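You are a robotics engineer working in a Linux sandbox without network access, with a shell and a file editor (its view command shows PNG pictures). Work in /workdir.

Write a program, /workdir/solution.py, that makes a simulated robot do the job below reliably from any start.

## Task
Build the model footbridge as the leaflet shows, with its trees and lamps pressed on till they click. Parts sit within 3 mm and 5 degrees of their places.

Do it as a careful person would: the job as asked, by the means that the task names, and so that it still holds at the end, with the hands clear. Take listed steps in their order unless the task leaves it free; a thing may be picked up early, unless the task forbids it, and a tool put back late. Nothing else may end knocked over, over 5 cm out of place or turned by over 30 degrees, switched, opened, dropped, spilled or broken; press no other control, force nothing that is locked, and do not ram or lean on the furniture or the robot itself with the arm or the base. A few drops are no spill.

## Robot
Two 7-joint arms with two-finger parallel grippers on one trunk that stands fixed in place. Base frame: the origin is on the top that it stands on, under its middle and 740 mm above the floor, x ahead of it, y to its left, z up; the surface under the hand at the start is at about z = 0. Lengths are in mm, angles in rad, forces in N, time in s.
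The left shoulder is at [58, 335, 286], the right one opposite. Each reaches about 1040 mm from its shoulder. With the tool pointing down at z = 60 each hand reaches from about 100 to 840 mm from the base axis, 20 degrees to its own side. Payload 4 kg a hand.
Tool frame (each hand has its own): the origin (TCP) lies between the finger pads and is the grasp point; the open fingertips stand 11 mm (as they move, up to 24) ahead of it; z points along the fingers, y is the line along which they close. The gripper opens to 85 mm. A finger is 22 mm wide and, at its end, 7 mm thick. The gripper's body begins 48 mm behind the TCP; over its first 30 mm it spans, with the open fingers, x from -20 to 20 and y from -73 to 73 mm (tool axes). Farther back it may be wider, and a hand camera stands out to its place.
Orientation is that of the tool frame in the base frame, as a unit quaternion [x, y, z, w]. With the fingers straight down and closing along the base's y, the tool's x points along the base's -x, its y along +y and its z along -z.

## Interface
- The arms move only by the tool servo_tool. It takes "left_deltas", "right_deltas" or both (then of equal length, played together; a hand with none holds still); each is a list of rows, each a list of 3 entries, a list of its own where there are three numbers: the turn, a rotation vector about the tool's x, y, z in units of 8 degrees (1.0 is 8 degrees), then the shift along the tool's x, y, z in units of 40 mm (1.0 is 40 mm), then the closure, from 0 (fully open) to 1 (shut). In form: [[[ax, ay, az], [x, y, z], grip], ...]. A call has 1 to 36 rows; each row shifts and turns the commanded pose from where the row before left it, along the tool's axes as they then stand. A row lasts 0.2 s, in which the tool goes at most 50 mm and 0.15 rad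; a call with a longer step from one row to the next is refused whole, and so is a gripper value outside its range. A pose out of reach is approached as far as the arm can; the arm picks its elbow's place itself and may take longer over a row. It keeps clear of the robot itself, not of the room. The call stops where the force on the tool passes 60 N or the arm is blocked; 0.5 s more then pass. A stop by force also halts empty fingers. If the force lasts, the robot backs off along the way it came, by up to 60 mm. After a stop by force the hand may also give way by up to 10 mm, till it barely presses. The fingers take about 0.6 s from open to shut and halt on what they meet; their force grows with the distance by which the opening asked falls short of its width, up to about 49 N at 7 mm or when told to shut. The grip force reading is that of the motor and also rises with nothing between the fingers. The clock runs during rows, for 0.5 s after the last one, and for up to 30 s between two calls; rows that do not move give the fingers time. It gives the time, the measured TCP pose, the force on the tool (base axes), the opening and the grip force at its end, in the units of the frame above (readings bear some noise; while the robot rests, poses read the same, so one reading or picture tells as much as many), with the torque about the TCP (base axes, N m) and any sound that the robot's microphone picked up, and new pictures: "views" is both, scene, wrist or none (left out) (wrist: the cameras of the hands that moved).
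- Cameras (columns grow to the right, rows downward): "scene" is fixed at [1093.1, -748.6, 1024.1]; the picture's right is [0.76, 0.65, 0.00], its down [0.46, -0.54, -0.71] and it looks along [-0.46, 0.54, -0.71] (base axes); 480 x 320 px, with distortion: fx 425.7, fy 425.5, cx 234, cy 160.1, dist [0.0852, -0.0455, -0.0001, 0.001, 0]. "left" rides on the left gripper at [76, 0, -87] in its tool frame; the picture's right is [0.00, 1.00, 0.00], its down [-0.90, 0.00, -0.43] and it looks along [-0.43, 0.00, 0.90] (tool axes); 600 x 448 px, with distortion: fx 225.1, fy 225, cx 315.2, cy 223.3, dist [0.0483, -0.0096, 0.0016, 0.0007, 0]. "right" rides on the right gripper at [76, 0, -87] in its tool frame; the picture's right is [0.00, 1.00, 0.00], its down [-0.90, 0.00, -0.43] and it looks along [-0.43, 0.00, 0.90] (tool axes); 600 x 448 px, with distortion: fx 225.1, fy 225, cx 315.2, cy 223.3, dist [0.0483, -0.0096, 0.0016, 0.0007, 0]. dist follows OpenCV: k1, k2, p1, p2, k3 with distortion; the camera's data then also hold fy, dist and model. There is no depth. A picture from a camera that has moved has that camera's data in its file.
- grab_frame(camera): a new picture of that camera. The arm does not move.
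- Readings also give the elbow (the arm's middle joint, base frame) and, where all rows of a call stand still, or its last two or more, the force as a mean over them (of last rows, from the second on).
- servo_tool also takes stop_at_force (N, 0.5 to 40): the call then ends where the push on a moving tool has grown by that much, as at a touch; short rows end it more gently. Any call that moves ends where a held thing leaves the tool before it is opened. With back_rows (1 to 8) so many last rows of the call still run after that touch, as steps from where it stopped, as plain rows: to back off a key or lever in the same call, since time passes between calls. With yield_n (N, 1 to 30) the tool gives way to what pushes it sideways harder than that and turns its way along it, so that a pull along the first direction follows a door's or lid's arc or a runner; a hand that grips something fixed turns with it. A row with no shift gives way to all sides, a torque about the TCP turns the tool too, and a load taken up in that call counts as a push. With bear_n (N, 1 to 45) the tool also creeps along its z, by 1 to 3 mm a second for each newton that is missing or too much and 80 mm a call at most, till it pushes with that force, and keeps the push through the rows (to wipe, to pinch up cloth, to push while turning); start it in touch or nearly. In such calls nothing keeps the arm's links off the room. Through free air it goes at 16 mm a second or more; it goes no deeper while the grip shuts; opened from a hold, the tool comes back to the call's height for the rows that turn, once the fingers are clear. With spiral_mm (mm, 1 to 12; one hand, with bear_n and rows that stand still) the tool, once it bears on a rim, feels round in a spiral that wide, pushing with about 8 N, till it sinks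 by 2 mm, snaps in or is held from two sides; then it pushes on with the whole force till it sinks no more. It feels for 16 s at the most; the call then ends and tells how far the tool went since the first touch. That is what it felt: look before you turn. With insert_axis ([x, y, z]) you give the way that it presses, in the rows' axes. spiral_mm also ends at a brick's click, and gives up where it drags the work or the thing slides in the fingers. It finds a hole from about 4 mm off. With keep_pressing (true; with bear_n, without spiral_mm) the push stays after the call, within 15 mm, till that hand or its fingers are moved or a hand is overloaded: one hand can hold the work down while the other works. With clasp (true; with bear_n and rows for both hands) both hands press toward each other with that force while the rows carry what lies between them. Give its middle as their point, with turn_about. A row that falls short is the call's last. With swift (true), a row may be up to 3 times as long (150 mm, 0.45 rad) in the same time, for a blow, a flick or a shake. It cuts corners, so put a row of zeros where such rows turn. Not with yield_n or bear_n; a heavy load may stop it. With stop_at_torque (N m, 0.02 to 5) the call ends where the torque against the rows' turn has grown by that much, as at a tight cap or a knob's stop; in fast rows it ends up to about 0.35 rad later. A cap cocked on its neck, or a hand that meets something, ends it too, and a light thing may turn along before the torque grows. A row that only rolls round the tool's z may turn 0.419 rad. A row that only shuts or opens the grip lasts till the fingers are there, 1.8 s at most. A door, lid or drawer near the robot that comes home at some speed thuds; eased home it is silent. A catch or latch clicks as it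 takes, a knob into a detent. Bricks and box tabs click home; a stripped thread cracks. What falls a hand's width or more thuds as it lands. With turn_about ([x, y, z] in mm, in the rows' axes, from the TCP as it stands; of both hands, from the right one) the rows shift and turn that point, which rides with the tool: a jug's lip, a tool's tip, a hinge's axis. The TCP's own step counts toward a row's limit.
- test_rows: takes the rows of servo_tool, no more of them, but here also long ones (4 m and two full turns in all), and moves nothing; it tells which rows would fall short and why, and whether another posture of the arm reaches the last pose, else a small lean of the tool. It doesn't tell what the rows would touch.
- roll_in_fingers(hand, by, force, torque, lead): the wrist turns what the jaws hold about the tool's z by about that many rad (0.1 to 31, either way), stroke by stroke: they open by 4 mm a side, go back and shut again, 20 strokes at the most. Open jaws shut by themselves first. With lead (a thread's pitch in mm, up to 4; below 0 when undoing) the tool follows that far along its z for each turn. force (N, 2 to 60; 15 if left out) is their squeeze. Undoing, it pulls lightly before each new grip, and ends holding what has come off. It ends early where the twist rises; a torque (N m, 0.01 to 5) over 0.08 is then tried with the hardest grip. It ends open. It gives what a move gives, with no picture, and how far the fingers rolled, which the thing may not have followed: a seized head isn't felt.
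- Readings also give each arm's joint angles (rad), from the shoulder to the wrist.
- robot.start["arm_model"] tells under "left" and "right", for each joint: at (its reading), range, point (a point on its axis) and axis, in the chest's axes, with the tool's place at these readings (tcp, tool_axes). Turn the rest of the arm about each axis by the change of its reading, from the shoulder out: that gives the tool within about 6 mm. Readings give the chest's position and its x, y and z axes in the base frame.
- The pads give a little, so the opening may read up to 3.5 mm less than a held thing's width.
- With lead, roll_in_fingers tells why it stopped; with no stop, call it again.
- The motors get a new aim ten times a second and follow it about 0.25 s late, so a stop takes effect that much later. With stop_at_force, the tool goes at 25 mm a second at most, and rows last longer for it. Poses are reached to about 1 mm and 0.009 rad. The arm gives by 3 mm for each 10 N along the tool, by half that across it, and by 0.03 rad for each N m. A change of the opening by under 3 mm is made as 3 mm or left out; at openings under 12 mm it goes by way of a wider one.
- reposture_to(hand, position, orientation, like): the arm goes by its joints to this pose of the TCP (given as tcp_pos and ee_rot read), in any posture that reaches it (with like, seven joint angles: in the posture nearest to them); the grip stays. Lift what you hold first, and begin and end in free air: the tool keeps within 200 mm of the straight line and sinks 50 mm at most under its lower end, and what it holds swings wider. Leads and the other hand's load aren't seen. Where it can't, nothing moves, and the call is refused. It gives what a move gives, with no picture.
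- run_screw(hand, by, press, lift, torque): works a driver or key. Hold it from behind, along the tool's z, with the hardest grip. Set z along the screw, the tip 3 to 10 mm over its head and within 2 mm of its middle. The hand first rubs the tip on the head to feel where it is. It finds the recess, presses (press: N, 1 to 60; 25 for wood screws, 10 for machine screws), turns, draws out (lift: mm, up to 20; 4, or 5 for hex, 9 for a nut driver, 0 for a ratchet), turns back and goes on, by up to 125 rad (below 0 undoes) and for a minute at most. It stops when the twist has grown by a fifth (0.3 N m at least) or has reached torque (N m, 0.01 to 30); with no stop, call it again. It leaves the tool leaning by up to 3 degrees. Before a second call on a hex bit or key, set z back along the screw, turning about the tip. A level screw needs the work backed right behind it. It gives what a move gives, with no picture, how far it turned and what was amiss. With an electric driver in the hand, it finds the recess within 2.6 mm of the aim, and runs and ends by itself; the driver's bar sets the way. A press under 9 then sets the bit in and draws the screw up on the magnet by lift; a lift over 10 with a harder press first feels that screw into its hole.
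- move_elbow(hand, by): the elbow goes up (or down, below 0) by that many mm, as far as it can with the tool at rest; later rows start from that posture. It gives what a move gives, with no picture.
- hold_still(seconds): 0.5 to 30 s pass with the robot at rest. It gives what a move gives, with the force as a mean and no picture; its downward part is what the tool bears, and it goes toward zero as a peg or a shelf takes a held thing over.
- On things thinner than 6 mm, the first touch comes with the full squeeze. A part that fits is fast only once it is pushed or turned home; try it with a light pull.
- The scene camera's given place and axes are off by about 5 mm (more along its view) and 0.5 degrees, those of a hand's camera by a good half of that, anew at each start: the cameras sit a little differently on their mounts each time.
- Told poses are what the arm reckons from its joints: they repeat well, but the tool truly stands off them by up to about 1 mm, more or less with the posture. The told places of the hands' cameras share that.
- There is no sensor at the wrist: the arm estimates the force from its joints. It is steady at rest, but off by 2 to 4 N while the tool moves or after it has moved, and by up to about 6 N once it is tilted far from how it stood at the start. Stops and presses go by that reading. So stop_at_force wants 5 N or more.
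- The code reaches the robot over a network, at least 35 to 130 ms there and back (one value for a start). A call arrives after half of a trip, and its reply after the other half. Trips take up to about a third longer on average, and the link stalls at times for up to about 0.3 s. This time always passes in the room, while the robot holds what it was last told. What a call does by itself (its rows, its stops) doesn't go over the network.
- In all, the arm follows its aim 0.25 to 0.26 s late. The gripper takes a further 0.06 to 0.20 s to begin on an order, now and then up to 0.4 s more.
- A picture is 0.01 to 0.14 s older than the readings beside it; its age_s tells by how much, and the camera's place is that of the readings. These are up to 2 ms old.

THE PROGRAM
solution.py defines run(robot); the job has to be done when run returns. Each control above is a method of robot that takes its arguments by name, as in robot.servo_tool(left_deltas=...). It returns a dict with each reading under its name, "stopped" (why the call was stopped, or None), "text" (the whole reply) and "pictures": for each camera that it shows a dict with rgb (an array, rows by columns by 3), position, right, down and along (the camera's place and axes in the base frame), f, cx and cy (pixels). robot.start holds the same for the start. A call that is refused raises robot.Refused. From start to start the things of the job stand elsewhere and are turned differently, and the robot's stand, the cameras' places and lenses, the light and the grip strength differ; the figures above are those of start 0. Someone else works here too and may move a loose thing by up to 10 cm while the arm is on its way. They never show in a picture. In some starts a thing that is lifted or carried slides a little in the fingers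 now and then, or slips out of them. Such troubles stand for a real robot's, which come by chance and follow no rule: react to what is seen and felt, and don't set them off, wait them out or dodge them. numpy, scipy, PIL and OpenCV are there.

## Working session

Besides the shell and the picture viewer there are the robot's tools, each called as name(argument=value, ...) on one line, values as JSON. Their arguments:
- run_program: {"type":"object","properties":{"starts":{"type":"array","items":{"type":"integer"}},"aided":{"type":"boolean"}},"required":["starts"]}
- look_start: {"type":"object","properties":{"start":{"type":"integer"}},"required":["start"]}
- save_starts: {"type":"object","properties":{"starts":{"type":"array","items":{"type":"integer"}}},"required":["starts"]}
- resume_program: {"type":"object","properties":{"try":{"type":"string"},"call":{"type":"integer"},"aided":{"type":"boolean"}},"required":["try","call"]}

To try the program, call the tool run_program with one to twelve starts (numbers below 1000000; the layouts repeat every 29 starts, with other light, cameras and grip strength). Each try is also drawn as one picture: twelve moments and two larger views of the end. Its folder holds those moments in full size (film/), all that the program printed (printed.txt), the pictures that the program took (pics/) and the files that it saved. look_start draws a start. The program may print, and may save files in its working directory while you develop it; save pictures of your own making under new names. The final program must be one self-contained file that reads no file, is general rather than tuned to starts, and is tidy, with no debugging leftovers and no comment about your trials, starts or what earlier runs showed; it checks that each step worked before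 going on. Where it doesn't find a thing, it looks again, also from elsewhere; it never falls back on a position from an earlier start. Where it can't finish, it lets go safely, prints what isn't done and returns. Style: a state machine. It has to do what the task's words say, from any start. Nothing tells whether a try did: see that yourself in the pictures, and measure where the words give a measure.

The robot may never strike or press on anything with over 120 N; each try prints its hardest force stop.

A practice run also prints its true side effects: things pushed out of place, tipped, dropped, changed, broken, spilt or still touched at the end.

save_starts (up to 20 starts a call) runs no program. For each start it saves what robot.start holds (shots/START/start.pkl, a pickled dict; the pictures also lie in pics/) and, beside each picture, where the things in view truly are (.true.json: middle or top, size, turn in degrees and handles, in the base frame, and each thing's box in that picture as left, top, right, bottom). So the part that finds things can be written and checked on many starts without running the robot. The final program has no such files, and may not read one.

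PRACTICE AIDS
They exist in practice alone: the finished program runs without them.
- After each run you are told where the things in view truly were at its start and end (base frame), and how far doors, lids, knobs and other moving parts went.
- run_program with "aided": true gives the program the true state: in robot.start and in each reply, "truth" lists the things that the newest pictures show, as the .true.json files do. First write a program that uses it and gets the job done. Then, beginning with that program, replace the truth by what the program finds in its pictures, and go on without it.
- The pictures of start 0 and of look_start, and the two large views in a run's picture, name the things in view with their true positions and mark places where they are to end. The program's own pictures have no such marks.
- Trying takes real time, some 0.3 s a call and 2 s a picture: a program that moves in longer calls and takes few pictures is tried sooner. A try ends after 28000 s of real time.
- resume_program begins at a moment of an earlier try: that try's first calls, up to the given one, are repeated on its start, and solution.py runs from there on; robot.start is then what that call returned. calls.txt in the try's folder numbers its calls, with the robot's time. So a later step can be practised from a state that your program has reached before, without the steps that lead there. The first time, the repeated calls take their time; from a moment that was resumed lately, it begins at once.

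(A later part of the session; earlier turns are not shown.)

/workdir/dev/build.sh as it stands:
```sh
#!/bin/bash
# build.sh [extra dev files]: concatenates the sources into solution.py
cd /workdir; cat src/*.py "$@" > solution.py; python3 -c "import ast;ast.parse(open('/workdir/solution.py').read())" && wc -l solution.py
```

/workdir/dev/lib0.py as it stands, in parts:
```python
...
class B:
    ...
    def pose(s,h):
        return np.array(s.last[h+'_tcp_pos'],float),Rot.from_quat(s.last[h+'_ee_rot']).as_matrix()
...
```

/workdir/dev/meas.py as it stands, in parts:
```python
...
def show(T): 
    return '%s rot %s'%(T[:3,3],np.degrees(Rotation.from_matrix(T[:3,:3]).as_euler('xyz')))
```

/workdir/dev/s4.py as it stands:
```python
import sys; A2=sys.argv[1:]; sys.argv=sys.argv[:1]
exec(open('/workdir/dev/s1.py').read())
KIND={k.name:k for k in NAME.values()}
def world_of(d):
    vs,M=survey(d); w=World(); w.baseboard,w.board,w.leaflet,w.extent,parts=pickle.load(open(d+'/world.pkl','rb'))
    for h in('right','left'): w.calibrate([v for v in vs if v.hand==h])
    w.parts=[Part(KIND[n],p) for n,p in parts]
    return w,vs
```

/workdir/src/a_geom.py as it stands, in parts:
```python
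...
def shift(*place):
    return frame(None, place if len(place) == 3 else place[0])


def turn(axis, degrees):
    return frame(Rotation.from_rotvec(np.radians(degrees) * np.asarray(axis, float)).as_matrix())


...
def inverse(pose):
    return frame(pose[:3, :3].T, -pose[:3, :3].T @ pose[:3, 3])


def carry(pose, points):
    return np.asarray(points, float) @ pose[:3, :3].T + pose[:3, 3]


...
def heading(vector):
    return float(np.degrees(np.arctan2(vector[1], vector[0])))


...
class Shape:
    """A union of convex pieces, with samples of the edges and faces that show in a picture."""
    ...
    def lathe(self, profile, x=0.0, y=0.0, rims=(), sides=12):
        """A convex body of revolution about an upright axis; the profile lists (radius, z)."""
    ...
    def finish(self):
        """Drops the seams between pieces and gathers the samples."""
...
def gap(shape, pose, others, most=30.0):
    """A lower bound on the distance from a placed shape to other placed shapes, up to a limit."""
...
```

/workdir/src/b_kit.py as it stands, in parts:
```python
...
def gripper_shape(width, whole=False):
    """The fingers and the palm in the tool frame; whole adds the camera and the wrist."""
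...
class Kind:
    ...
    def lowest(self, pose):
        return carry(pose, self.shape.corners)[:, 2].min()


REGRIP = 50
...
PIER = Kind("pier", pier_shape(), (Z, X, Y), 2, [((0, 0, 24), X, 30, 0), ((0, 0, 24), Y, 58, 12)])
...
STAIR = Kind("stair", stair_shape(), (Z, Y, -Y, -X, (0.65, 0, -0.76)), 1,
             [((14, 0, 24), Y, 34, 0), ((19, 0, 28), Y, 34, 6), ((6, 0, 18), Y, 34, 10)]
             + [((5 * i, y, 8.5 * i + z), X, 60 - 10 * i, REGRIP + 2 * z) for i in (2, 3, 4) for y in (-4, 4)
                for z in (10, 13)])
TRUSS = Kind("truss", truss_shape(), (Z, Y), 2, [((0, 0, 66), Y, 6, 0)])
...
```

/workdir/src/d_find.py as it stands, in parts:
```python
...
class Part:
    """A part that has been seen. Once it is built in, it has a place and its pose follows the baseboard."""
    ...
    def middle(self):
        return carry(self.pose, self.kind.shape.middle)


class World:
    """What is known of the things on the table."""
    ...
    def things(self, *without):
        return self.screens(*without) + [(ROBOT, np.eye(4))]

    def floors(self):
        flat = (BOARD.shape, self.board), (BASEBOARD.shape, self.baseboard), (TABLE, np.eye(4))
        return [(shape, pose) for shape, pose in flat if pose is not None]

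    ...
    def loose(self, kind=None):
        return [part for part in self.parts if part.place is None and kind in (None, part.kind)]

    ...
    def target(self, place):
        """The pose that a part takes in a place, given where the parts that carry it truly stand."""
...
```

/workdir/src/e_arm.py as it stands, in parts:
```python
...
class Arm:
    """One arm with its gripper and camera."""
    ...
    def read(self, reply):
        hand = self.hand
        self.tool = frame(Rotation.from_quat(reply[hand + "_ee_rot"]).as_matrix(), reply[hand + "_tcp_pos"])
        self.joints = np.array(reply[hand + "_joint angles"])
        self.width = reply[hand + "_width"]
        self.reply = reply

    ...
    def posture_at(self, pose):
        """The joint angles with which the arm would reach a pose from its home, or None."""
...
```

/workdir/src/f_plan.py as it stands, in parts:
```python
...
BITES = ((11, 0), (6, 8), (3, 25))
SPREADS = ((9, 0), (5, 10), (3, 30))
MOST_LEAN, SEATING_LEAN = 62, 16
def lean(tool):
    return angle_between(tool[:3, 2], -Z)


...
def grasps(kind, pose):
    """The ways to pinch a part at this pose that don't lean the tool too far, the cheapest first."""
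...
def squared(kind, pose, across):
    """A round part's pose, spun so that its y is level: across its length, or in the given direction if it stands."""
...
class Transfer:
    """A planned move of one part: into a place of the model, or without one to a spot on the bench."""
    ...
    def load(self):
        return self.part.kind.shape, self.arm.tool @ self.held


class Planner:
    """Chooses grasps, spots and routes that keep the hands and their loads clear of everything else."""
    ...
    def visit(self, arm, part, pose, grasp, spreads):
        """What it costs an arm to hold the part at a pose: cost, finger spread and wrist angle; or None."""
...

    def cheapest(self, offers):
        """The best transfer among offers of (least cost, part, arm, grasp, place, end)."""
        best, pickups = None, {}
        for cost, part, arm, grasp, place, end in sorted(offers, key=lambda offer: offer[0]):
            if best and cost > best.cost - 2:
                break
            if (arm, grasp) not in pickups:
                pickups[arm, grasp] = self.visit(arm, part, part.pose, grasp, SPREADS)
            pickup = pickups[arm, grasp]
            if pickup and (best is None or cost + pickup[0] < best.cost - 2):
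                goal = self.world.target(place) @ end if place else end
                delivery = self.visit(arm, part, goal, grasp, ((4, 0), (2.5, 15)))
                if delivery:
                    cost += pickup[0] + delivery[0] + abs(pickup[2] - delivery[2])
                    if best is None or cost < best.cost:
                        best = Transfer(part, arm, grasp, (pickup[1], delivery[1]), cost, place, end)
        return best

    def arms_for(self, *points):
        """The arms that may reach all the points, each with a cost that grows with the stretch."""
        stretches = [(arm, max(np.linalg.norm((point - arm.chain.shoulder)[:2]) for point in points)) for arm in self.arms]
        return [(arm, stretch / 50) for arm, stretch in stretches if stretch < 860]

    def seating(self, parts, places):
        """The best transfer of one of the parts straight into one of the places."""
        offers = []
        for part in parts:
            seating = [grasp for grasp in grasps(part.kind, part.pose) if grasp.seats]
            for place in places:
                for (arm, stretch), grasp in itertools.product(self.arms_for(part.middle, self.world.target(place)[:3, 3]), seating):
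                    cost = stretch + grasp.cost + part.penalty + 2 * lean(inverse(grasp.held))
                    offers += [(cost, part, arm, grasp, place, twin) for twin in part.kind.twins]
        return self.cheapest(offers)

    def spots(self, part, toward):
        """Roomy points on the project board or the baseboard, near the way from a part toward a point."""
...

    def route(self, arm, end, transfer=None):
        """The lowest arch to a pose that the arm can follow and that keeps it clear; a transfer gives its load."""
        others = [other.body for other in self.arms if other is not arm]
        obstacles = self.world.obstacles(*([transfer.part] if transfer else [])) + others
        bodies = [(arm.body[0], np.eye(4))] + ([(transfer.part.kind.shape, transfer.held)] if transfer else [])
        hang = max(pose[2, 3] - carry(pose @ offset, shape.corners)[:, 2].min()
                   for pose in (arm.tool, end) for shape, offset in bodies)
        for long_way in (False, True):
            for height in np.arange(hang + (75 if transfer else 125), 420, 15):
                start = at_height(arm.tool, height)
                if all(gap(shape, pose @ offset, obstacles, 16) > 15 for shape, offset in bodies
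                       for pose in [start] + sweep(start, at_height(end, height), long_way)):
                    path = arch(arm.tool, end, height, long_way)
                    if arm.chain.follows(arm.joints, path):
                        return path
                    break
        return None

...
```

```bash
cd /workdir && cat > /tmp/t.py <<'E'
exec(open('/workdir/dev/s4.py').read())
class FakeRobot:
    def __init__(s,n): s.start=pickle.load(open('/workdir/shots/%d/start.pkl'%n,'rb'))
d='runs/005_start0'
w=World(); w.baseboard,w.board,w.leaflet,w.extent,parts=pickle.load(open(d+'/world.pkl','rb'))
w.parts=[Part(KIND[n],p) for n,p in parts]
arms=[Arm(FakeRobot(0),h) for h in('right','left')]; pl=Planner(w,arms); arm=arms[1]
for part in (w.loose(PIER)[0],min(w.loose(STAIR),key=lambda p:p.middle[0])):
  print(part.middle,show(part.pose)); n=0
  for g in grasps(part.kind,part.pose):
    if lean(inverse(g.held))>62: continue
    tool=part.pose@inverse(g.held); shut=gripper_shape(g.width,True); op=gripper_shape(g.width+10,True)
    print(g.width,inverse(g.held)[:3,3],'cost %.0f lean %.0f/%.0f'%(g.cost,lean(tool),lean(inverse(g.held))),arm.posture_at(tool) is not None,'%.1f %.1f %.1f'%(gap(shut,tool,w.floors()),gap(shut,tool,w.things(part)),gap(op,tool,[(part.kind.shape,part.pose)])),pl.visit(arm,part,part.pose,g,SPREADS))
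    n+=1
    if n>(3 if part.kind is PIER else 44): break
print(pl.spots(part,w.baseboard[:3,3]))
E
python3 /tmp/t.py
```

```text
[520.16 297.05  36.01] [520.16 297.05  12.01] rot [ -0.    -0.   -84.83]
30 [ 0.    0.   36.74] cost 0 lean 0/0 True 12.9 -4.4 5.0 None
30 [ 0.    0.   36.74] cost 0 lean 0/0 True 12.9 -4.4 5.0 None
30 [ 0.   -3.3  36.31] cost 2 lean 15/15 True 10.5 -5.6 5.0 None
30 [ 0.   -3.3  36.31] cost 2 lean 15/15 True 10.5 -5.6 5.0 None
[311.91 220.83  17.01] [334.05 208.18  17.01] rot [-90.     0.    60.26]
40 [ 10.   -14.13  32.85] cost 79 lean 30/60 False 6.0 -3.8 -4.3 None
40 [ 10.   -14.13  32.85] cost 79 lean 30/60 False 6.0 -3.8 -4.3 None
40 [10.   -6.13 32.85] cost 79 lean 30/60 False -2.0 -3.8 -4.3 None
40 [10.   -6.13 32.85] cost 79 lean 30/60 False -2.0 -3.8 -4.3 None
30 [ 15.   -15.04  41.87] cost 79 lean 30/60 False 6.0 -12.2 -4.5 None
30 [ 15.   -15.04  41.87] cost 79 lean 30/60 False 6.0 -12.2 -4.5 None
30 [15.   -7.04 41.87] cost 79 lean 30/60 False -2.0 -12.2 -4.5 None
30 [15.   -7.04 41.87] cost 79 lean 30/60 False -2.0 -12.2 -4.5 None
20 [ 20.   -15.55  50.67] cost 79 lean 30/60 False 6.0 -17.2 -4.7 None
20 [ 20.   -15.55  50.67] cost 79 lean 30/60 False 6.0 -17.2 -4.7 None
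20 [20.   -7.55 50.67] cost 79 lean 30/60 False -2.0 -17.2 -4.7 None
20 [20.   -7.55 50.67] cost 79 lean 30/60 False -2.0 -17.2 -4.7 None
40 [ 10.   -14.13  35.85] cost 85 lean 30/60 False 6.0 -6.8 -1.3 None
40 [ 10.   -14.13  35.85] cost 85 lean 30/60 False 6.0 -6.8 -1.3 None
40 [10.   -6.13 35.85] cost 85 lean 30/60 False -2.0 -6.8 -1.3 None
40 [10.   -6.13 35.85] cost 85 lean 30/60 False -2.0 -6.8 -1.3 None
30 [ 15.   -15.04  44.87] cost 85 lean 30/60 False 6.0 -15.1 -1.5 None
30 [ 15.   -15.04  44.87] cost 85 lean 30/60 False 6.0 -15.1 -1.5 None
30 [15.   -7.04 44.87] cost 85 lean 30/60 False -2.0 -15.1 -1.5 None
30 [15.   -7.04 44.87] cost 85 lean 30/60 False -2.0 -15.1 -1.5 None
20 [ 20.   -15.55  53.67] cost 85 lean 30/60 False 6.0 -19.0 -1.7 None
20 [ 20.   -15.55  53.67] cost 85 lean 30/60 False 6.0 -19.0 -1.7 None
20 [20.   -7.55 53.67] cost 85 lean 30/60 False -2.0 -19.0 -1.7 None
20 [20.   -7.55 53.67] cost 85 lean 30/60 False -2.0 -19.0 -1.7 None
40 [ 10.   -18.46  35.35] cost 87 lean 30/60 False 10.3 -6.3 -1.8 None
40 [ 10.   -18.46  35.35] cost 87 lean 30/60 False 10.3 -6.3 -1.8 None
40 [ 10.   -10.46  35.35] cost 87 lean 30/60 False 2.3 -6.3 -1.8 None
40 [ 10.   -10.46  35.35] cost 87 lean 30/60 False 2.3 -6.3 -1.8 None
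30 [ 15.   -19.37  44.37] cost 87 lean 30/60 False 10.3 -14.6 -2.0 None
30 [ 15.   -19.37  44.37] cost 87 lean 30/60 False 10.3 -14.6 -2.0 None
30 [ 15.   -11.37  44.37] cost 87 lean 30/60 False 2.3 -14.6 -2.0 None
30 [ 15.   -11.37  44.37] cost 87 lean 30/60 False 2.3 -14.6 -2.0 None
20 [ 20.   -19.88  53.17] cost 87 lean 30/60 False 10.3 -18.4 -2.2 None
20 [ 20.   -19.88  53.17] cost 87 lean 30/60 False 10.3 -18.4 -2.2 None
20 [ 20.   -11.88  53.17] cost 87 lean 30/60 False 2.3 -18.7 -2.2 None
20 [ 20.   -11.88  53.17] cost 87 lean 30/60 False 2.3 -18.7 -2.2 None
40 [ 10.   -12.27  35.27] cost 90 lean 45/45 False 5.4 -58.9 -4.5 None
40 [ 10.   -12.27  35.27] cost 90 lean 45/45 False 5.4 -58.9 -4.5 None
40 [10.   -4.27 35.27] cost 90 lean 45/45 False -2.6 -58.9 -4.5 None
40 [10.   -4.27 35.27] cost 90 lean 45/45 False -2.6 -58.9 -4.5 None
30 [ 15.   -13.01  44.51] cost 90 lean 45/45 False 5.4 -60.6 -4.8 None
30 [ 15.   -13.01  44.51] cost 90 lean 45/45 False 5.4 -60.6 -4.8 None
30 [15.   -5.01 44.51] cost 90 lean 45/45 False -2.6 -60.6 -4.8 None
30 [15.   -5.01 44.51] cost 90 lean 45/45 False -2.6 -60.6 -4.8 None
20 [ 20.   -13.43  53.43] cost 90 lean 45/45 False 5.4 -62.1 -5.0 None
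[(np.float64(31.993612900256938), array([446.15, -60.14,  28.  ])), (np.float64(37.511494135778065), array([ 486.17, -100.13,   28.  ])), (np.float64(55.41191172193378), array([ 625.85, -270.1 ,   12.01]))]
```

```bash
cd /workdir && python3 - <<'E'
p='src/b_kit.py'; s=open(p).read()
s=s.replace('''             + [((5 * i, y, 8.5 * i + z), X, 60 - 10 * i, REGRIP + 2 * z) for i in (2, 3, 4) for y in (-4, 4)
                for z in (10, 13)])''','''             + [((5 * i, 0, 8.5 * i + 14.3), X, 60 - 10 * i, REGRIP + abs(i - 2)) for i in range(5)])''')
open(p,'w').write(s)
p='src/f_plan.py'; s=open(p).read()
a=s.index('    def cheapest('); b=s.index('    def arms_for(')
s=s[:a]+'''    def cheapest(self, offers, leads_on=None):
        """The best transfer among offers of (least cost, part, arm, grasp, place, end) whose end leads on."""
        best, pickups, ends = None, {}, {}
        for cost, part, arm, grasp, place, end in sorted(offers, key=lambda offer: offer[0]):
            if best and cost > best.cost - 2 or list(ends.values()).count(False) > 20:
                break
            if (arm, grasp) not in pickups:
                pickups[arm, grasp] = self.visit(arm, part, part.pose, grasp, SPREADS)
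            pickup = pickups[arm, grasp]
            if not pickup or best and cost + pickup[0] > best.cost - 2 or not ends.get(id(end), True):
                continue
            delivery = self.visit(arm, part, self.world.target(place) @ end if place else end, grasp, RELEASES)
            if not delivery:
                continue
            cost += pickup[0] + delivery[0] + abs(pickup[2] - delivery[2])
            if best is None or cost < best.cost:
                if id(end) not in ends:
                    ends[id(end)] = leads_on is None or leads_on(end)
                if ends[id(end)]:
                    best = Transfer(part, arm, grasp, (pickup[1], delivery[1]), cost, place, end)
        return best

'''+s[b:]
a=s.index('    def seating('); b=s.index('    def route(')
s=s[:a]+'''    def seating(self, part, places):
        """The best transfer of a part straight into one of the places."""
        ways = [(grasp.cost + 2 * lean(inverse(grasp.held)), grasp) for grasp in grasps(part.kind, part.pose) if grasp.seats]
        return self.cheapest([(cost + stretch, part, arm, grasp, place, twin) for place in places
                              for arm, stretch in self.arms_for(part.middle, self.world.target(place)[:3, 3])
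                              for cost, grasp in ways for twin in part.kind.twins])

    def spots(self, part, toward):
        """Roomy points on the project board or the baseboard, near the way from a part toward a point."""
        world, reach = self.world, min(part.kind.shape.radius, 32)
        grids = [(world.board, 400, 160, 0), (world.baseboard, 70, 70, 150)]
        spots = [(np.linalg.norm(point - part.middle) / 2 + np.linalg.norm(point - toward) + cost, point)
                 for pose, long, wide, cost in grids
                 for point in carry(pose, list(itertools.product(np.arange(reach + 15 - long, long - reach - 10, 15),
                                                                 np.arange(reach + 15 - wide, wide - reach - 10, 15), [0])))]
        room, obstacles, chosen = Shape().lathe([(reach + 18, 3), (reach + 18, 90)]).finish(), world.obstacles(part), []
        for cost, point in sorted(spots, key=lambda spot: spot[0]):
            if all(np.linalg.norm(point - other) > 55 for _, other in chosen) and gap(room, shift(point), obstacles, 2) > 1:
                chosen.append((cost / 10, point))
                if len(chosen) == 6:
                    break
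        return chosen

    def staging(self, part, toward, rests, leads_on=None):
        """The best transfer of a part to a free spot, where it comes to lie in one of the given ways."""
        kind, offers = part.kind, []
        spots, ways = self.spots(part, toward), grasps(kind, part.pose)
        for rest in rests:
            rest = shift(-carry(rest, kind.shape.middle) * [1, 1, 0] - kind.lowest(rest) * Z) @ rest
            leans = [(grasp, lean(rest @ inverse(grasp.held))) for grasp in ways]
            for (far, point), degrees in itertools.product(spots, range(0, 360, 30)):
                end = shift(point) @ turn(Z, degrees + heading(self.world.baseboard[:3, 0])) @ rest
                offers += [(far + stretch + grasp.cost + leaning ** 2 / 100, part, arm, grasp, None, end)
                           for arm, stretch in self.arms_for(part.middle, point)
                           for grasp, leaning in leans if leaning < MOST_LEAN]
        return self.cheapest(offers, leads_on)

    def first_move(self, part, places, stagings):
        """The first transfer of a way that brings a part into one of the places by so many stagings."""
        if stagings == 0:
            return self.seating(part, places)

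        def leads_on(end):
            actual, part.pose = part.pose, end
            further = self.first_move(part, places, stagings - 1)
            part.pose = actual
            return further is not None

        rests = part.kind.rests[:1] if stagings == 1 else part.kind.rests
        return self.staging(part, self.world.target(places[0])[:3, 3], rests, leads_on)

    def next_transfer(self, places):
        """A part goes straight in if it can; else it is stood up or brought nearer, or a neighbour makes way."""
        world = self.world
        for part in world.loose():
            part.pose = squared(part.kind, part.pose, world.baseboard[:3, 1])
        parts = world.loose(places[0].kind)
        for stagings in range(3):
            transfers = list(filter(None, (self.first_move(part, places, stagings) for part in parts)))
            if transfers:
                return min(transfers, key=lambda transfer: transfer.cost + transfer.part.penalty)
        rooms = {other: gap(other.kind.shape, other.pose, [(part.kind.shape, part.pose) for part in parts], 60)
                 for other in world.loose() if other not in parts}
        asides = (self.staging(other, other.middle, rests) for other in sorted(rooms, key=rooms.get)
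                  for rests in (other.kind.rests[:1], other.kind.rests[1:]) if rooms[other] < 60)
        return next(filter(None, asides), None)

'''+s[b:]
s=s.replace("SPREADS = ((9, 0), (5, 10), (3, 30))","SPREADS, RELEASES = ((9, 0), (5, 10), (3, 30)), ((4, 0), (2.5, 15))")
open(p,'w').write(s)
E
OMP_NUM_THREADS=1 timeout 500 python3 dev/p1.py runs/005_start0
```

```text
0 [-0.49  0.2   0.01  1.56 -0.    1.38  0.5 ] [-0.49  0.19  0.01  1.57 -0.    1.38  0.5 ]
  0.3s pier [520. 297.  36.] left 0 cost 23 width 58 open 76/66 lean 0/0 cam 95/90 [ 0.    0.   32.57]
  0.2s pier [507. 213.  36.] left 1 cost 26 width 58 open 76/66 lean 0/0 cam 6/-90 [ 0.    0.   32.57]
  0.1s deck [611. -70.  20.] right 2 cost 20 width 58 open 76/66 lean 0/0 cam -90/-90 [ 0.    0.   22.07]
  0.3s stair [400. 366.  31.] left 3 cost 27 width 34 open 52/42 lean 23/0 cam 45/-90 [14.    0.   41.38]
  8.5s stair [312. 221.  17.] right [ 604. -168.   29.] cost 102 width 30 open 48/38 lean 0/0 cam -30/0 [ 15.   -12.74  39.8 ]
  6.7s stair [ 579. -168.   29.] right [ 579. -183.   12.] cost 166 width 20 open 38/28 lean 30/60 cam 0/90 [ 20.   -18.48  58.97]
  0.2s stair [ 579. -183.   38.] right 4 cost 24 width 34 open 52/42 lean 0/0 cam 0/-90 [14.    0.   41.38]
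  0.2s truss [ 506. -435.   55.] right 5 cost 9 width 6 open 24/14 lean 0/0 cam -180/-90 [ 0.    0.   79.44]
  0.1s truss [ 506. -379.   57.] right 6 cost 11 width 6 open 24/14 lean 0/0 cam 0/90 [ 0.    0.   79.44]
  0.6s cross beam [ 405. -334.   17.] right 9 cost 36 width 58 open 76/66 lean 0/0 cam 140/90 [ 0.    0.   21.57]
  0.3s cross beam [ 532. -298.   17.] right 7 cost 36 width 58 open 76/66 lean 0/0 cam -86/-90 [ 0.    0.   21.57]
  0.1s cross beam [ 674. -345.   17.] right 8 cost 39 width 58 open 76/66 lean 0/0 cam -24/90 [ 0.    0.   21.57]
  1.3s tree [460. 194.  27.] left [444. 192.  12.] cost 76 width 30 open 48/38 lean 30/60 cam 95/30 [-15.37   0.    63.87]
  0.1s tree [444. 192.  57.] left 10 cost 9 width 30 open 48/38 lean 0/0 cam -90/-90 [ 0.    0.   67.74]
  0.9s tree [551. 354.  18.] left [579. -63.  12.] cost 120 width 30 open 48/38 lean 39/60 cam 50/-90 [-15.37   0.    63.87]
  0.1s tree [579. -63.  57.] right 11 cost 12 width 30 open 48/38 lean 0/0 cam -90/-90 [ 0.    0.   67.74]
  0.3s lamp [626. 160.  54.] left 12 cost 12 width 16 open 34/24 lean 0/0 cam 120/120 [ 0.    0.   89.45]
  2.7s lamp [626. 105.  54.] right 13 cost 48 width 16 open 34/24 lean 15/15 cam -180/90 [ 0.    3.48 89.  ]
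```

```bash
cd /workdir && dev/build.sh dev/hooks.py
```

```text
1800 solution.py
```

run_program(starts=[0])

```text
start 0: the program ran to its end; ended at 1002 s after 708 calls; force stops 0; side effects: none; picture: runs/007_start0/film.png
truly, at the start (base frame, mm): bridge baseboard middle [455.0, -70.0, 25.0], turned 90.0 degrees; bridge deck middle [610.0, -70.0, 20.0], turned 90.0 degrees; bridge pier middle [506.0, 213.0, 36.0], turned -174.0 degrees; bridge stair middle [311.0, 221.0, 17.0], turned 60.0 degrees; bridge truss middle [505.0, -380.0, 55.0], turned -180.0 degrees; bridge pier middle [519.0, 297.0, 36.0], turned 95.0 degrees; bridge stair middle [399.0, 366.0, 31.0], turned 45.0 degrees; bridge truss middle [505.0, -435.0, 55.0], turned -180.0 degrees; cross beam middle [673.0, -346.0, 17.0], turned -24.0 degrees; cross beam middle [405.0, -334.0, 17.0], turned 140.0 degrees; cross beam middle [531.0, -298.0, 17.0], turned 94.0 degrees; model street lamp middle [625.0, 105.0, 54.0], turned 90.0 degrees; model tree middle [459.0, 194.0, 27.0], turned 166.0 degrees; model street lamp middle [625.0, 160.0, 54.0], turned 90.0 degrees; model tree middle [550.0, 354.0, 17.0], turned 95.0 degrees; bridge leaflet middle [242.0, -61.0, 133.0], turned 89.0 degrees
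truly, at the end (base frame, mm): bridge baseboard middle [455.0, -70.0, 25.0], turned 90.0 degrees; bridge deck middle [456.0, -69.0, 72.0], turned 90.0 degrees; bridge pier middle [456.0, -174.0, 52.0], turned 90.0 degrees; bridge stair middle [455.0, 87.0, 54.0], turned -90.0 degrees; bridge truss middle [478.0, -68.0, 111.0], turned -90.0 degrees; bridge pier middle [455.0, 36.0, 52.0], turned 90.0 degrees; bridge stair middle [455.0, -227.0, 54.0], turned 90.0 degrees; bridge truss middle [434.0, -68.0, 111.0], turned -90.0 degrees; cross beam middle [673.0, -346.0, 17.0], turned -24.0 degrees; cross beam middle [455.0, -66.0, 154.0], turned -89.0 degrees; cross beam middle [456.0, -138.0, 149.0], turned 91.0 degrees; model street lamp middle [625.0, 105.0, 54.0], turned 90.0 degrees; model tree middle [457.0, 194.0, 27.0], turned -175.0 degrees; model street lamp middle [625.0, 160.0, 54.0], turned 90.0 degrees; model tree middle [549.0, 354.0, 17.0], turned 95.0 degrees; orange t-shirt middle [180.0, -544.0, 39.0], its own corners (two of the hem, then the upper outer ends) [[185.0, -463.0, 6.0], [203.0, -539.0, 5.0], [82.0, -560.0, 5.0], [253.0, -483.0, 7.0]], the middle of its top edge [127.0, -636.0, 6.0], 17% lying open
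setback: the stair stood on a rim
setback: the cross beam stood on a rim
setback: the cross beam isn't where it was
setback: the cross beam stood on a rim
setback: the cross beam stood on a rim
setback: the cross beam stood on a rim
Not in place: cross beam, cross beam, tree, tree, lamp, lamp
views 124 calls 586 cpu 57
```

View /workdir/runs/007_start0/film.png

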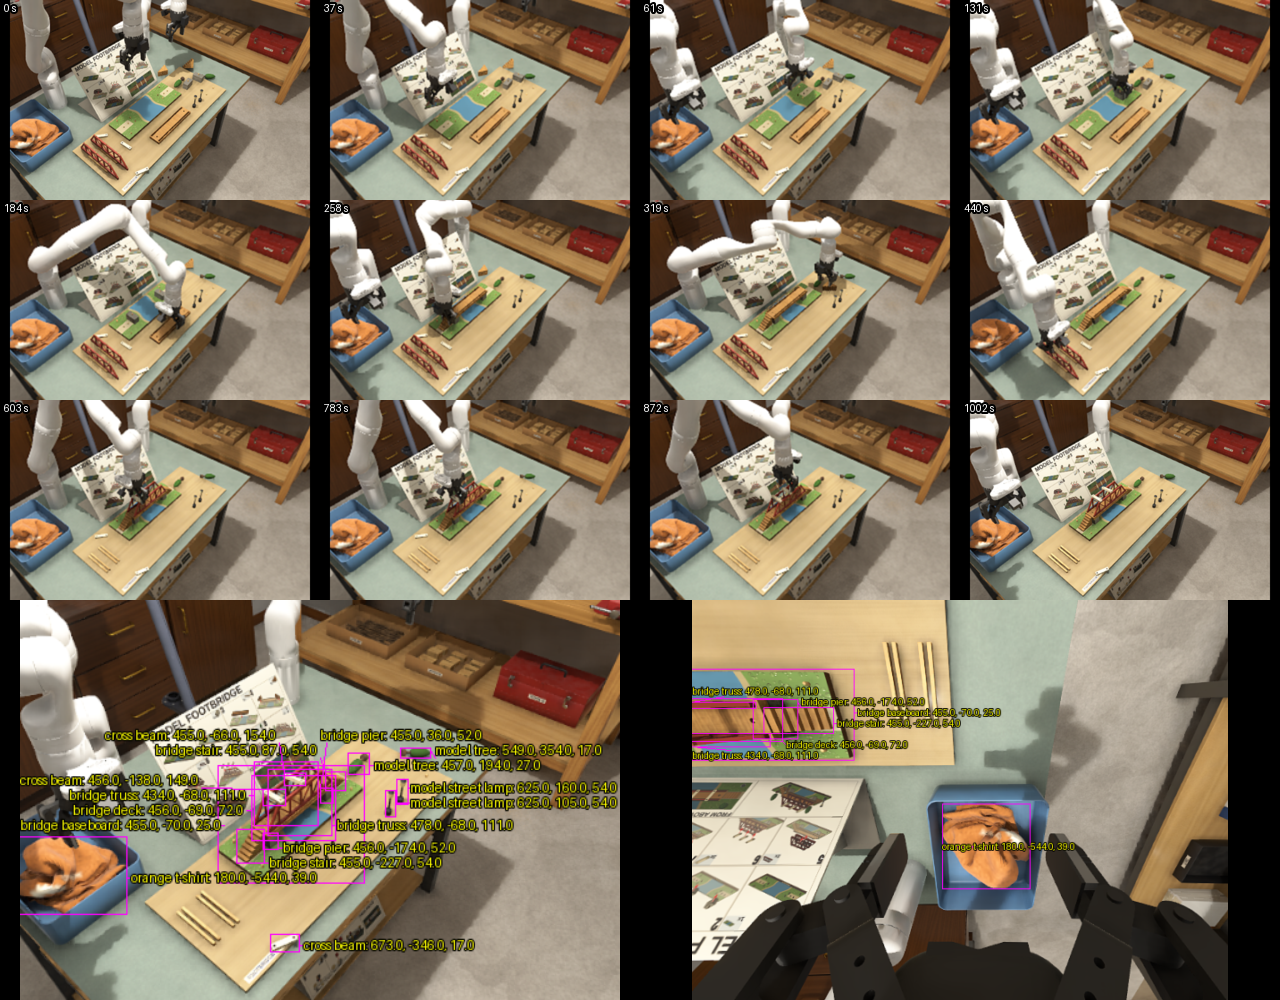

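```bash
cd /workdir; ls runs/007_start0 | grep -v '^v' ; grep -n -m1 CHOOSE runs/007_start0/log.txt; sed -n '1,8p' runs/007_start0/log.txt; grep -E 'calibrate|part ' runs/007_start0/log.txt | head -18; awk '/^CHOOSE/{n++} n==1' runs/007_start0/log.txt | cut -c1-220
```

```text
calls.txt
film
film.png
log.txt
pics
printed.txt
snaps.pkl
solution.py
77:CHOOSE
LOCATE
  view 0 right
  view 1 left
  t7.4 l tcp[402.3 515.3 329.9] w85.3 g0 F[ 0. -1.  0.]  
  t13.9 r tcp[ 405.9 -515.2  330. ] w85.3 g0 F[1. 1. 1.]  
SURVEY
  t19.6 r tcp[ 461.4 -106.6  147. ] w85.3 g0 F[-2.  0.  0.]  
     text: right joints allow a turn about the tool's z of: [6.283, -1.396]
  calibrate True 9 [-0.17 -1.15 -1.23] r[-0.24 -0.43  0.05] [455.5 -69.5  28. ] e[-0.  0. 90.]
  calibrate True 8 [ 1.95  2.11 -8.57] r[-0.07 -0.04 -0.02] [456.2 -70.1  28. ] e[-0.  0. 90.]
  part deck [611.3 -69.7  19.5] [ 0.   0.  89.9] 0.74 c0.87
  part truss [ 505.4 -379.8   55. ] [-0.  0. -0.] 0.68 c0.77
  part truss [ 505.4 -434.8   55. ] [ 0.   0.  -0.1] 0.70 c0.89
  part pier [507.2 213.1  36. ] [  -0.    -0.  -173.7] 0.56 c0.71
  part pier [520.1 297.1  36. ] [  0.   -0.  -84.9] 0.56 c0.70
  part stair [311.9 220.6  17. ] [-90.    0.   60.5] 0.75 c0.87
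  part stair [400.2 365.5  31.7] [-23.1   0.7  44.8] 0.68 c0.90
  part tree [460.5 193.8  27.2] [ 90.  -88.6   4.8] 0.78 c0.82
  part tree [550.6 354.2  17.8] [-119.6  -71.4  -11.6] 0.79 c0.81
  part cross beam [ 531.5 -297.9   16.5] [-0.  -0.  93.8] 0.83 c0.87
  part cross beam [ 405.4 -333.8   16.5] [ -0.   -0.  140.1] 0.81 c0.82
  part cross beam [ 673.7 -345.8   16.5] [ -0.   -0.  -23.6] 0.79 c0.90
  part lamp [626.2 159.9  54. ] [  0.    0.  -90.9] 0.83 c0.35
  part lamp [626.2 104.8  54. ] [   0.    0. -103.] 0.81 c0.31
  plan pier [520. 297.  36.] left place 0 cost 23 width 58 open 76/66 lean 0/0 cam 95/90 tcp in part [ 0.    0.   32.57]
  plan pier [507. 213.  36.] left place 1 cost 26 width 58 open 76/66 lean 0/0 cam 6/-90 tcp in part [ 0.    0.   32.57]
CHOOSE
  plan pier [520. 297.  36.] left place 0 cost 23 width 58 open 76/66 lean 0/0 cam 95/90 tcp in part [ 0.    0.   32.57]
APPROACH
  t98.2 l tcp[521.4 296.8  97.3] w76.4 g0 F[ 2. -0. -0.]  
     text: left joints allow a turn about the tool's z of: [5.76, -2.269]
  view 19 left
GRASP
  t99.5 l tcp[519.7 296.9  97.8] w76.4 g0 F[ 0.  0. -0.]  
     text: left joints allow a turn about the tool's z of: [5.76, -2.269]
  t100.7 l tcp[520.3 297.6  97.5] w76.4 g0 F[-0. -0. -0.]  
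     text: left joints allow a turn about the tool's z of: [5.76, -2.269]
  t101.9 l tcp[520.2 297.6  97.5] w76.4 g0 F[-0. -1. -0.]  
     text: left joints allow a turn about the tool's z of: [5.76, -2.269]
  t105.4 l tcp[520.4 297.2  44.6] w76.4 g0 F[ 0. -1. -0.]  
     text: left joints allow a turn about the tool's z of: [5.76, -2.269]
  t106.6 l tcp[520.  297.8  44.5] w76.4 g0 F[ 0. -0. -1.]  
     text: left joints allow a turn about the tool's z of: [5.76, -2.269]
  t107.8 l tcp[519.8 297.   44.3] w76.4 g0 F[ 0. -1.  0.]  
     text: left joints allow a turn about the tool's z of: [5.76, -2.269]
  t108.9 l tcp[520.4 297.5  45.2] w76.4 g0 F[ 1. -0. -0.]  
     text: left joints allow a turn about the tool's z of: [5.76, -2.269]
  t110.1 l tcp[519.8 298.4  44.1] w76.4 g0 F[ 1. -0. -0.]  
     text: left joints allow a turn about the tool's z of: [5.76, -2.269]
  t111.3 l tcp[519.9 298.4  44. ] w61.3 g0 F[ 1. -0. -1.]  
     text: left joints allow a turn about the tool's z of: [5.76, -2.269]
  t112.8 l tcp[519.7 298.   44. ] w58.1 g48 F[ 0. -1. -1.]  
     text: left joints allow a turn about the tool's z of: [5.76, -2.269]
  t114.0 l tcp[519.9 297.5  65.6] w58.1 g49 F[ 0. -0. -1.]  
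     text: left joints allow a turn about the tool's z of: [5.76, -2.269]
CARRY
  t117.0 l tcp[455.6  35.9  83.6] w58.1 g48 F[-0. -1. -1.]  
     text: left joints allow a turn about the tool's z of: [6.109, -1.745]
ALIGN
  view 20 left
  hold: from planned [-1.34  1.5   0.42] r[0.17 0.06 0.06] change [-0.4   1.34  0.89] r[0.15 0.38 0.06] support 0.61
  baseboard True [455.8 -69.7  28.1] e[ 0.   0.1 89.9] support 0.75 861
  t118.4 l tcp[454.6  37.   74. ] w58.1 g49 F[-1. -2. -1.] off [ 0.21  0.01 13.23] 0.22  
     text: left joints allow a turn about the tool's z of: [6.109, -1.745]
  t119.6 l tcp[454.3  36.6  73.7] w58.1 g49 F[-1. -1. -0.] off [-0.05  0.07 12.93] 0.29  
     text: left joints allow a turn about the tool's z of: [6.109, -1.745]
  t120.8 l tcp[454.4  36.7  73.5] w58.1 g49 F[-0. -0. -1.] off [-0.13  0.15 12.73] 0.52  
     text: left joints allow a turn about the tool's z of: [6.109, -1.745]
  t122.0 l tcp[454.2  36.6  74.2] w58.1 g48 F[ 0. -1. -1.] off [-0.01  0.22 13.43] 0.26  
     text: left joints allow a turn about the tool's z of: [6.109, -1.745]
  view 21 left
  hold: from planned [-1.74  1.7   0.31] r[ 0.08  0.14 -0.03] change [-0.41  0.2  -0.11] r[-0.09  0.09 -0.09] support 0.62
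  baseboard True [455.8 -69.7  28.3] e[ 0.1  0.1 89.9] support 0.74 846
  t123.3 l tcp[455.1  37.3  73.9] w58.1 g48 F[ 1. -1. -1.] off [ 0.17 -0.73 12.93] 0.11  
     text: left joints allow a turn about the tool's z of: [6.109, -1.745]
  t124.5 l tcp[454.3  36.7  73.7] w58.1 g48 F[ 1. -1. -1.] off [-0.44  0.07 12.72] 0.11  
     text: left joints allow a turn about the tool's z of: [6.109, -1.745]
  t125.7 l tcp[453.9  37.4  74.6] w58.1 g48 F[ 0. -1. -1.] off [ 0.26  0.47 13.62] 0.11  
     text: left joints allow a turn about the tool's z of: [6.109, -1.745]
  t126.9 l tcp[453.9  37.4  73.3] w58.1 g49 F[ 0. -1. -2.] off [ 0.26  0.47 12.32] 0.11  
     text: left joints allow a turn about the tool's z of: [6.109, -1.745]
SEAT
  t129.9 l tcp[454.5  36.9  60.3] w58.1 g49 F[-0. -0. -0.] off [-0.21 -0.14 -0.68] 0.11 stopped in row 12 (left hand): the force on the tool changed by as much as was asked; the commanded pose now lies on the row's line,
     text: left joints allow a turn about the tool's z of: [6.109, -1.745] | stopped in row 12 (left hand): the force on the tool changed by as much as was asked; the commanded pose now lies on the row's line, as far alo
RELEASE
  t131.3 l tcp[454.6  36.9  60.3] w66.7 g0 F[-0. -0. -1.] off [-0.21 -0.24 -0.68] 0.11  
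     text: left joints allow a turn about the tool's z of: [6.109, -1.745]
  t132.8 l tcp[454.4  36.5 113.7] w66.7 g0 F[ 0. -0.  0.] off [-0.69  0.01 52.72] 0.11  
     text: left joints allow a turn about the tool's z of: [6.109, -1.745]
  t134.0 l tcp[454.4  37.  113.2] w66.7 g0 F[ 0. -0.  0.] off [-0.19  0.01 52.22] 0.11  
     text: left joints allow a turn about the tool's z of: [6.109, -1.745]
CHECK
  view 22 left
  baseboard True [455.9 -69.7  28.1] e[ 0.   0.1 89.9] support 0.76 1059
  refit pier [105.4   0.3   0. ] e[ -0.2  -0.6 180. ] support 0.59 525
```

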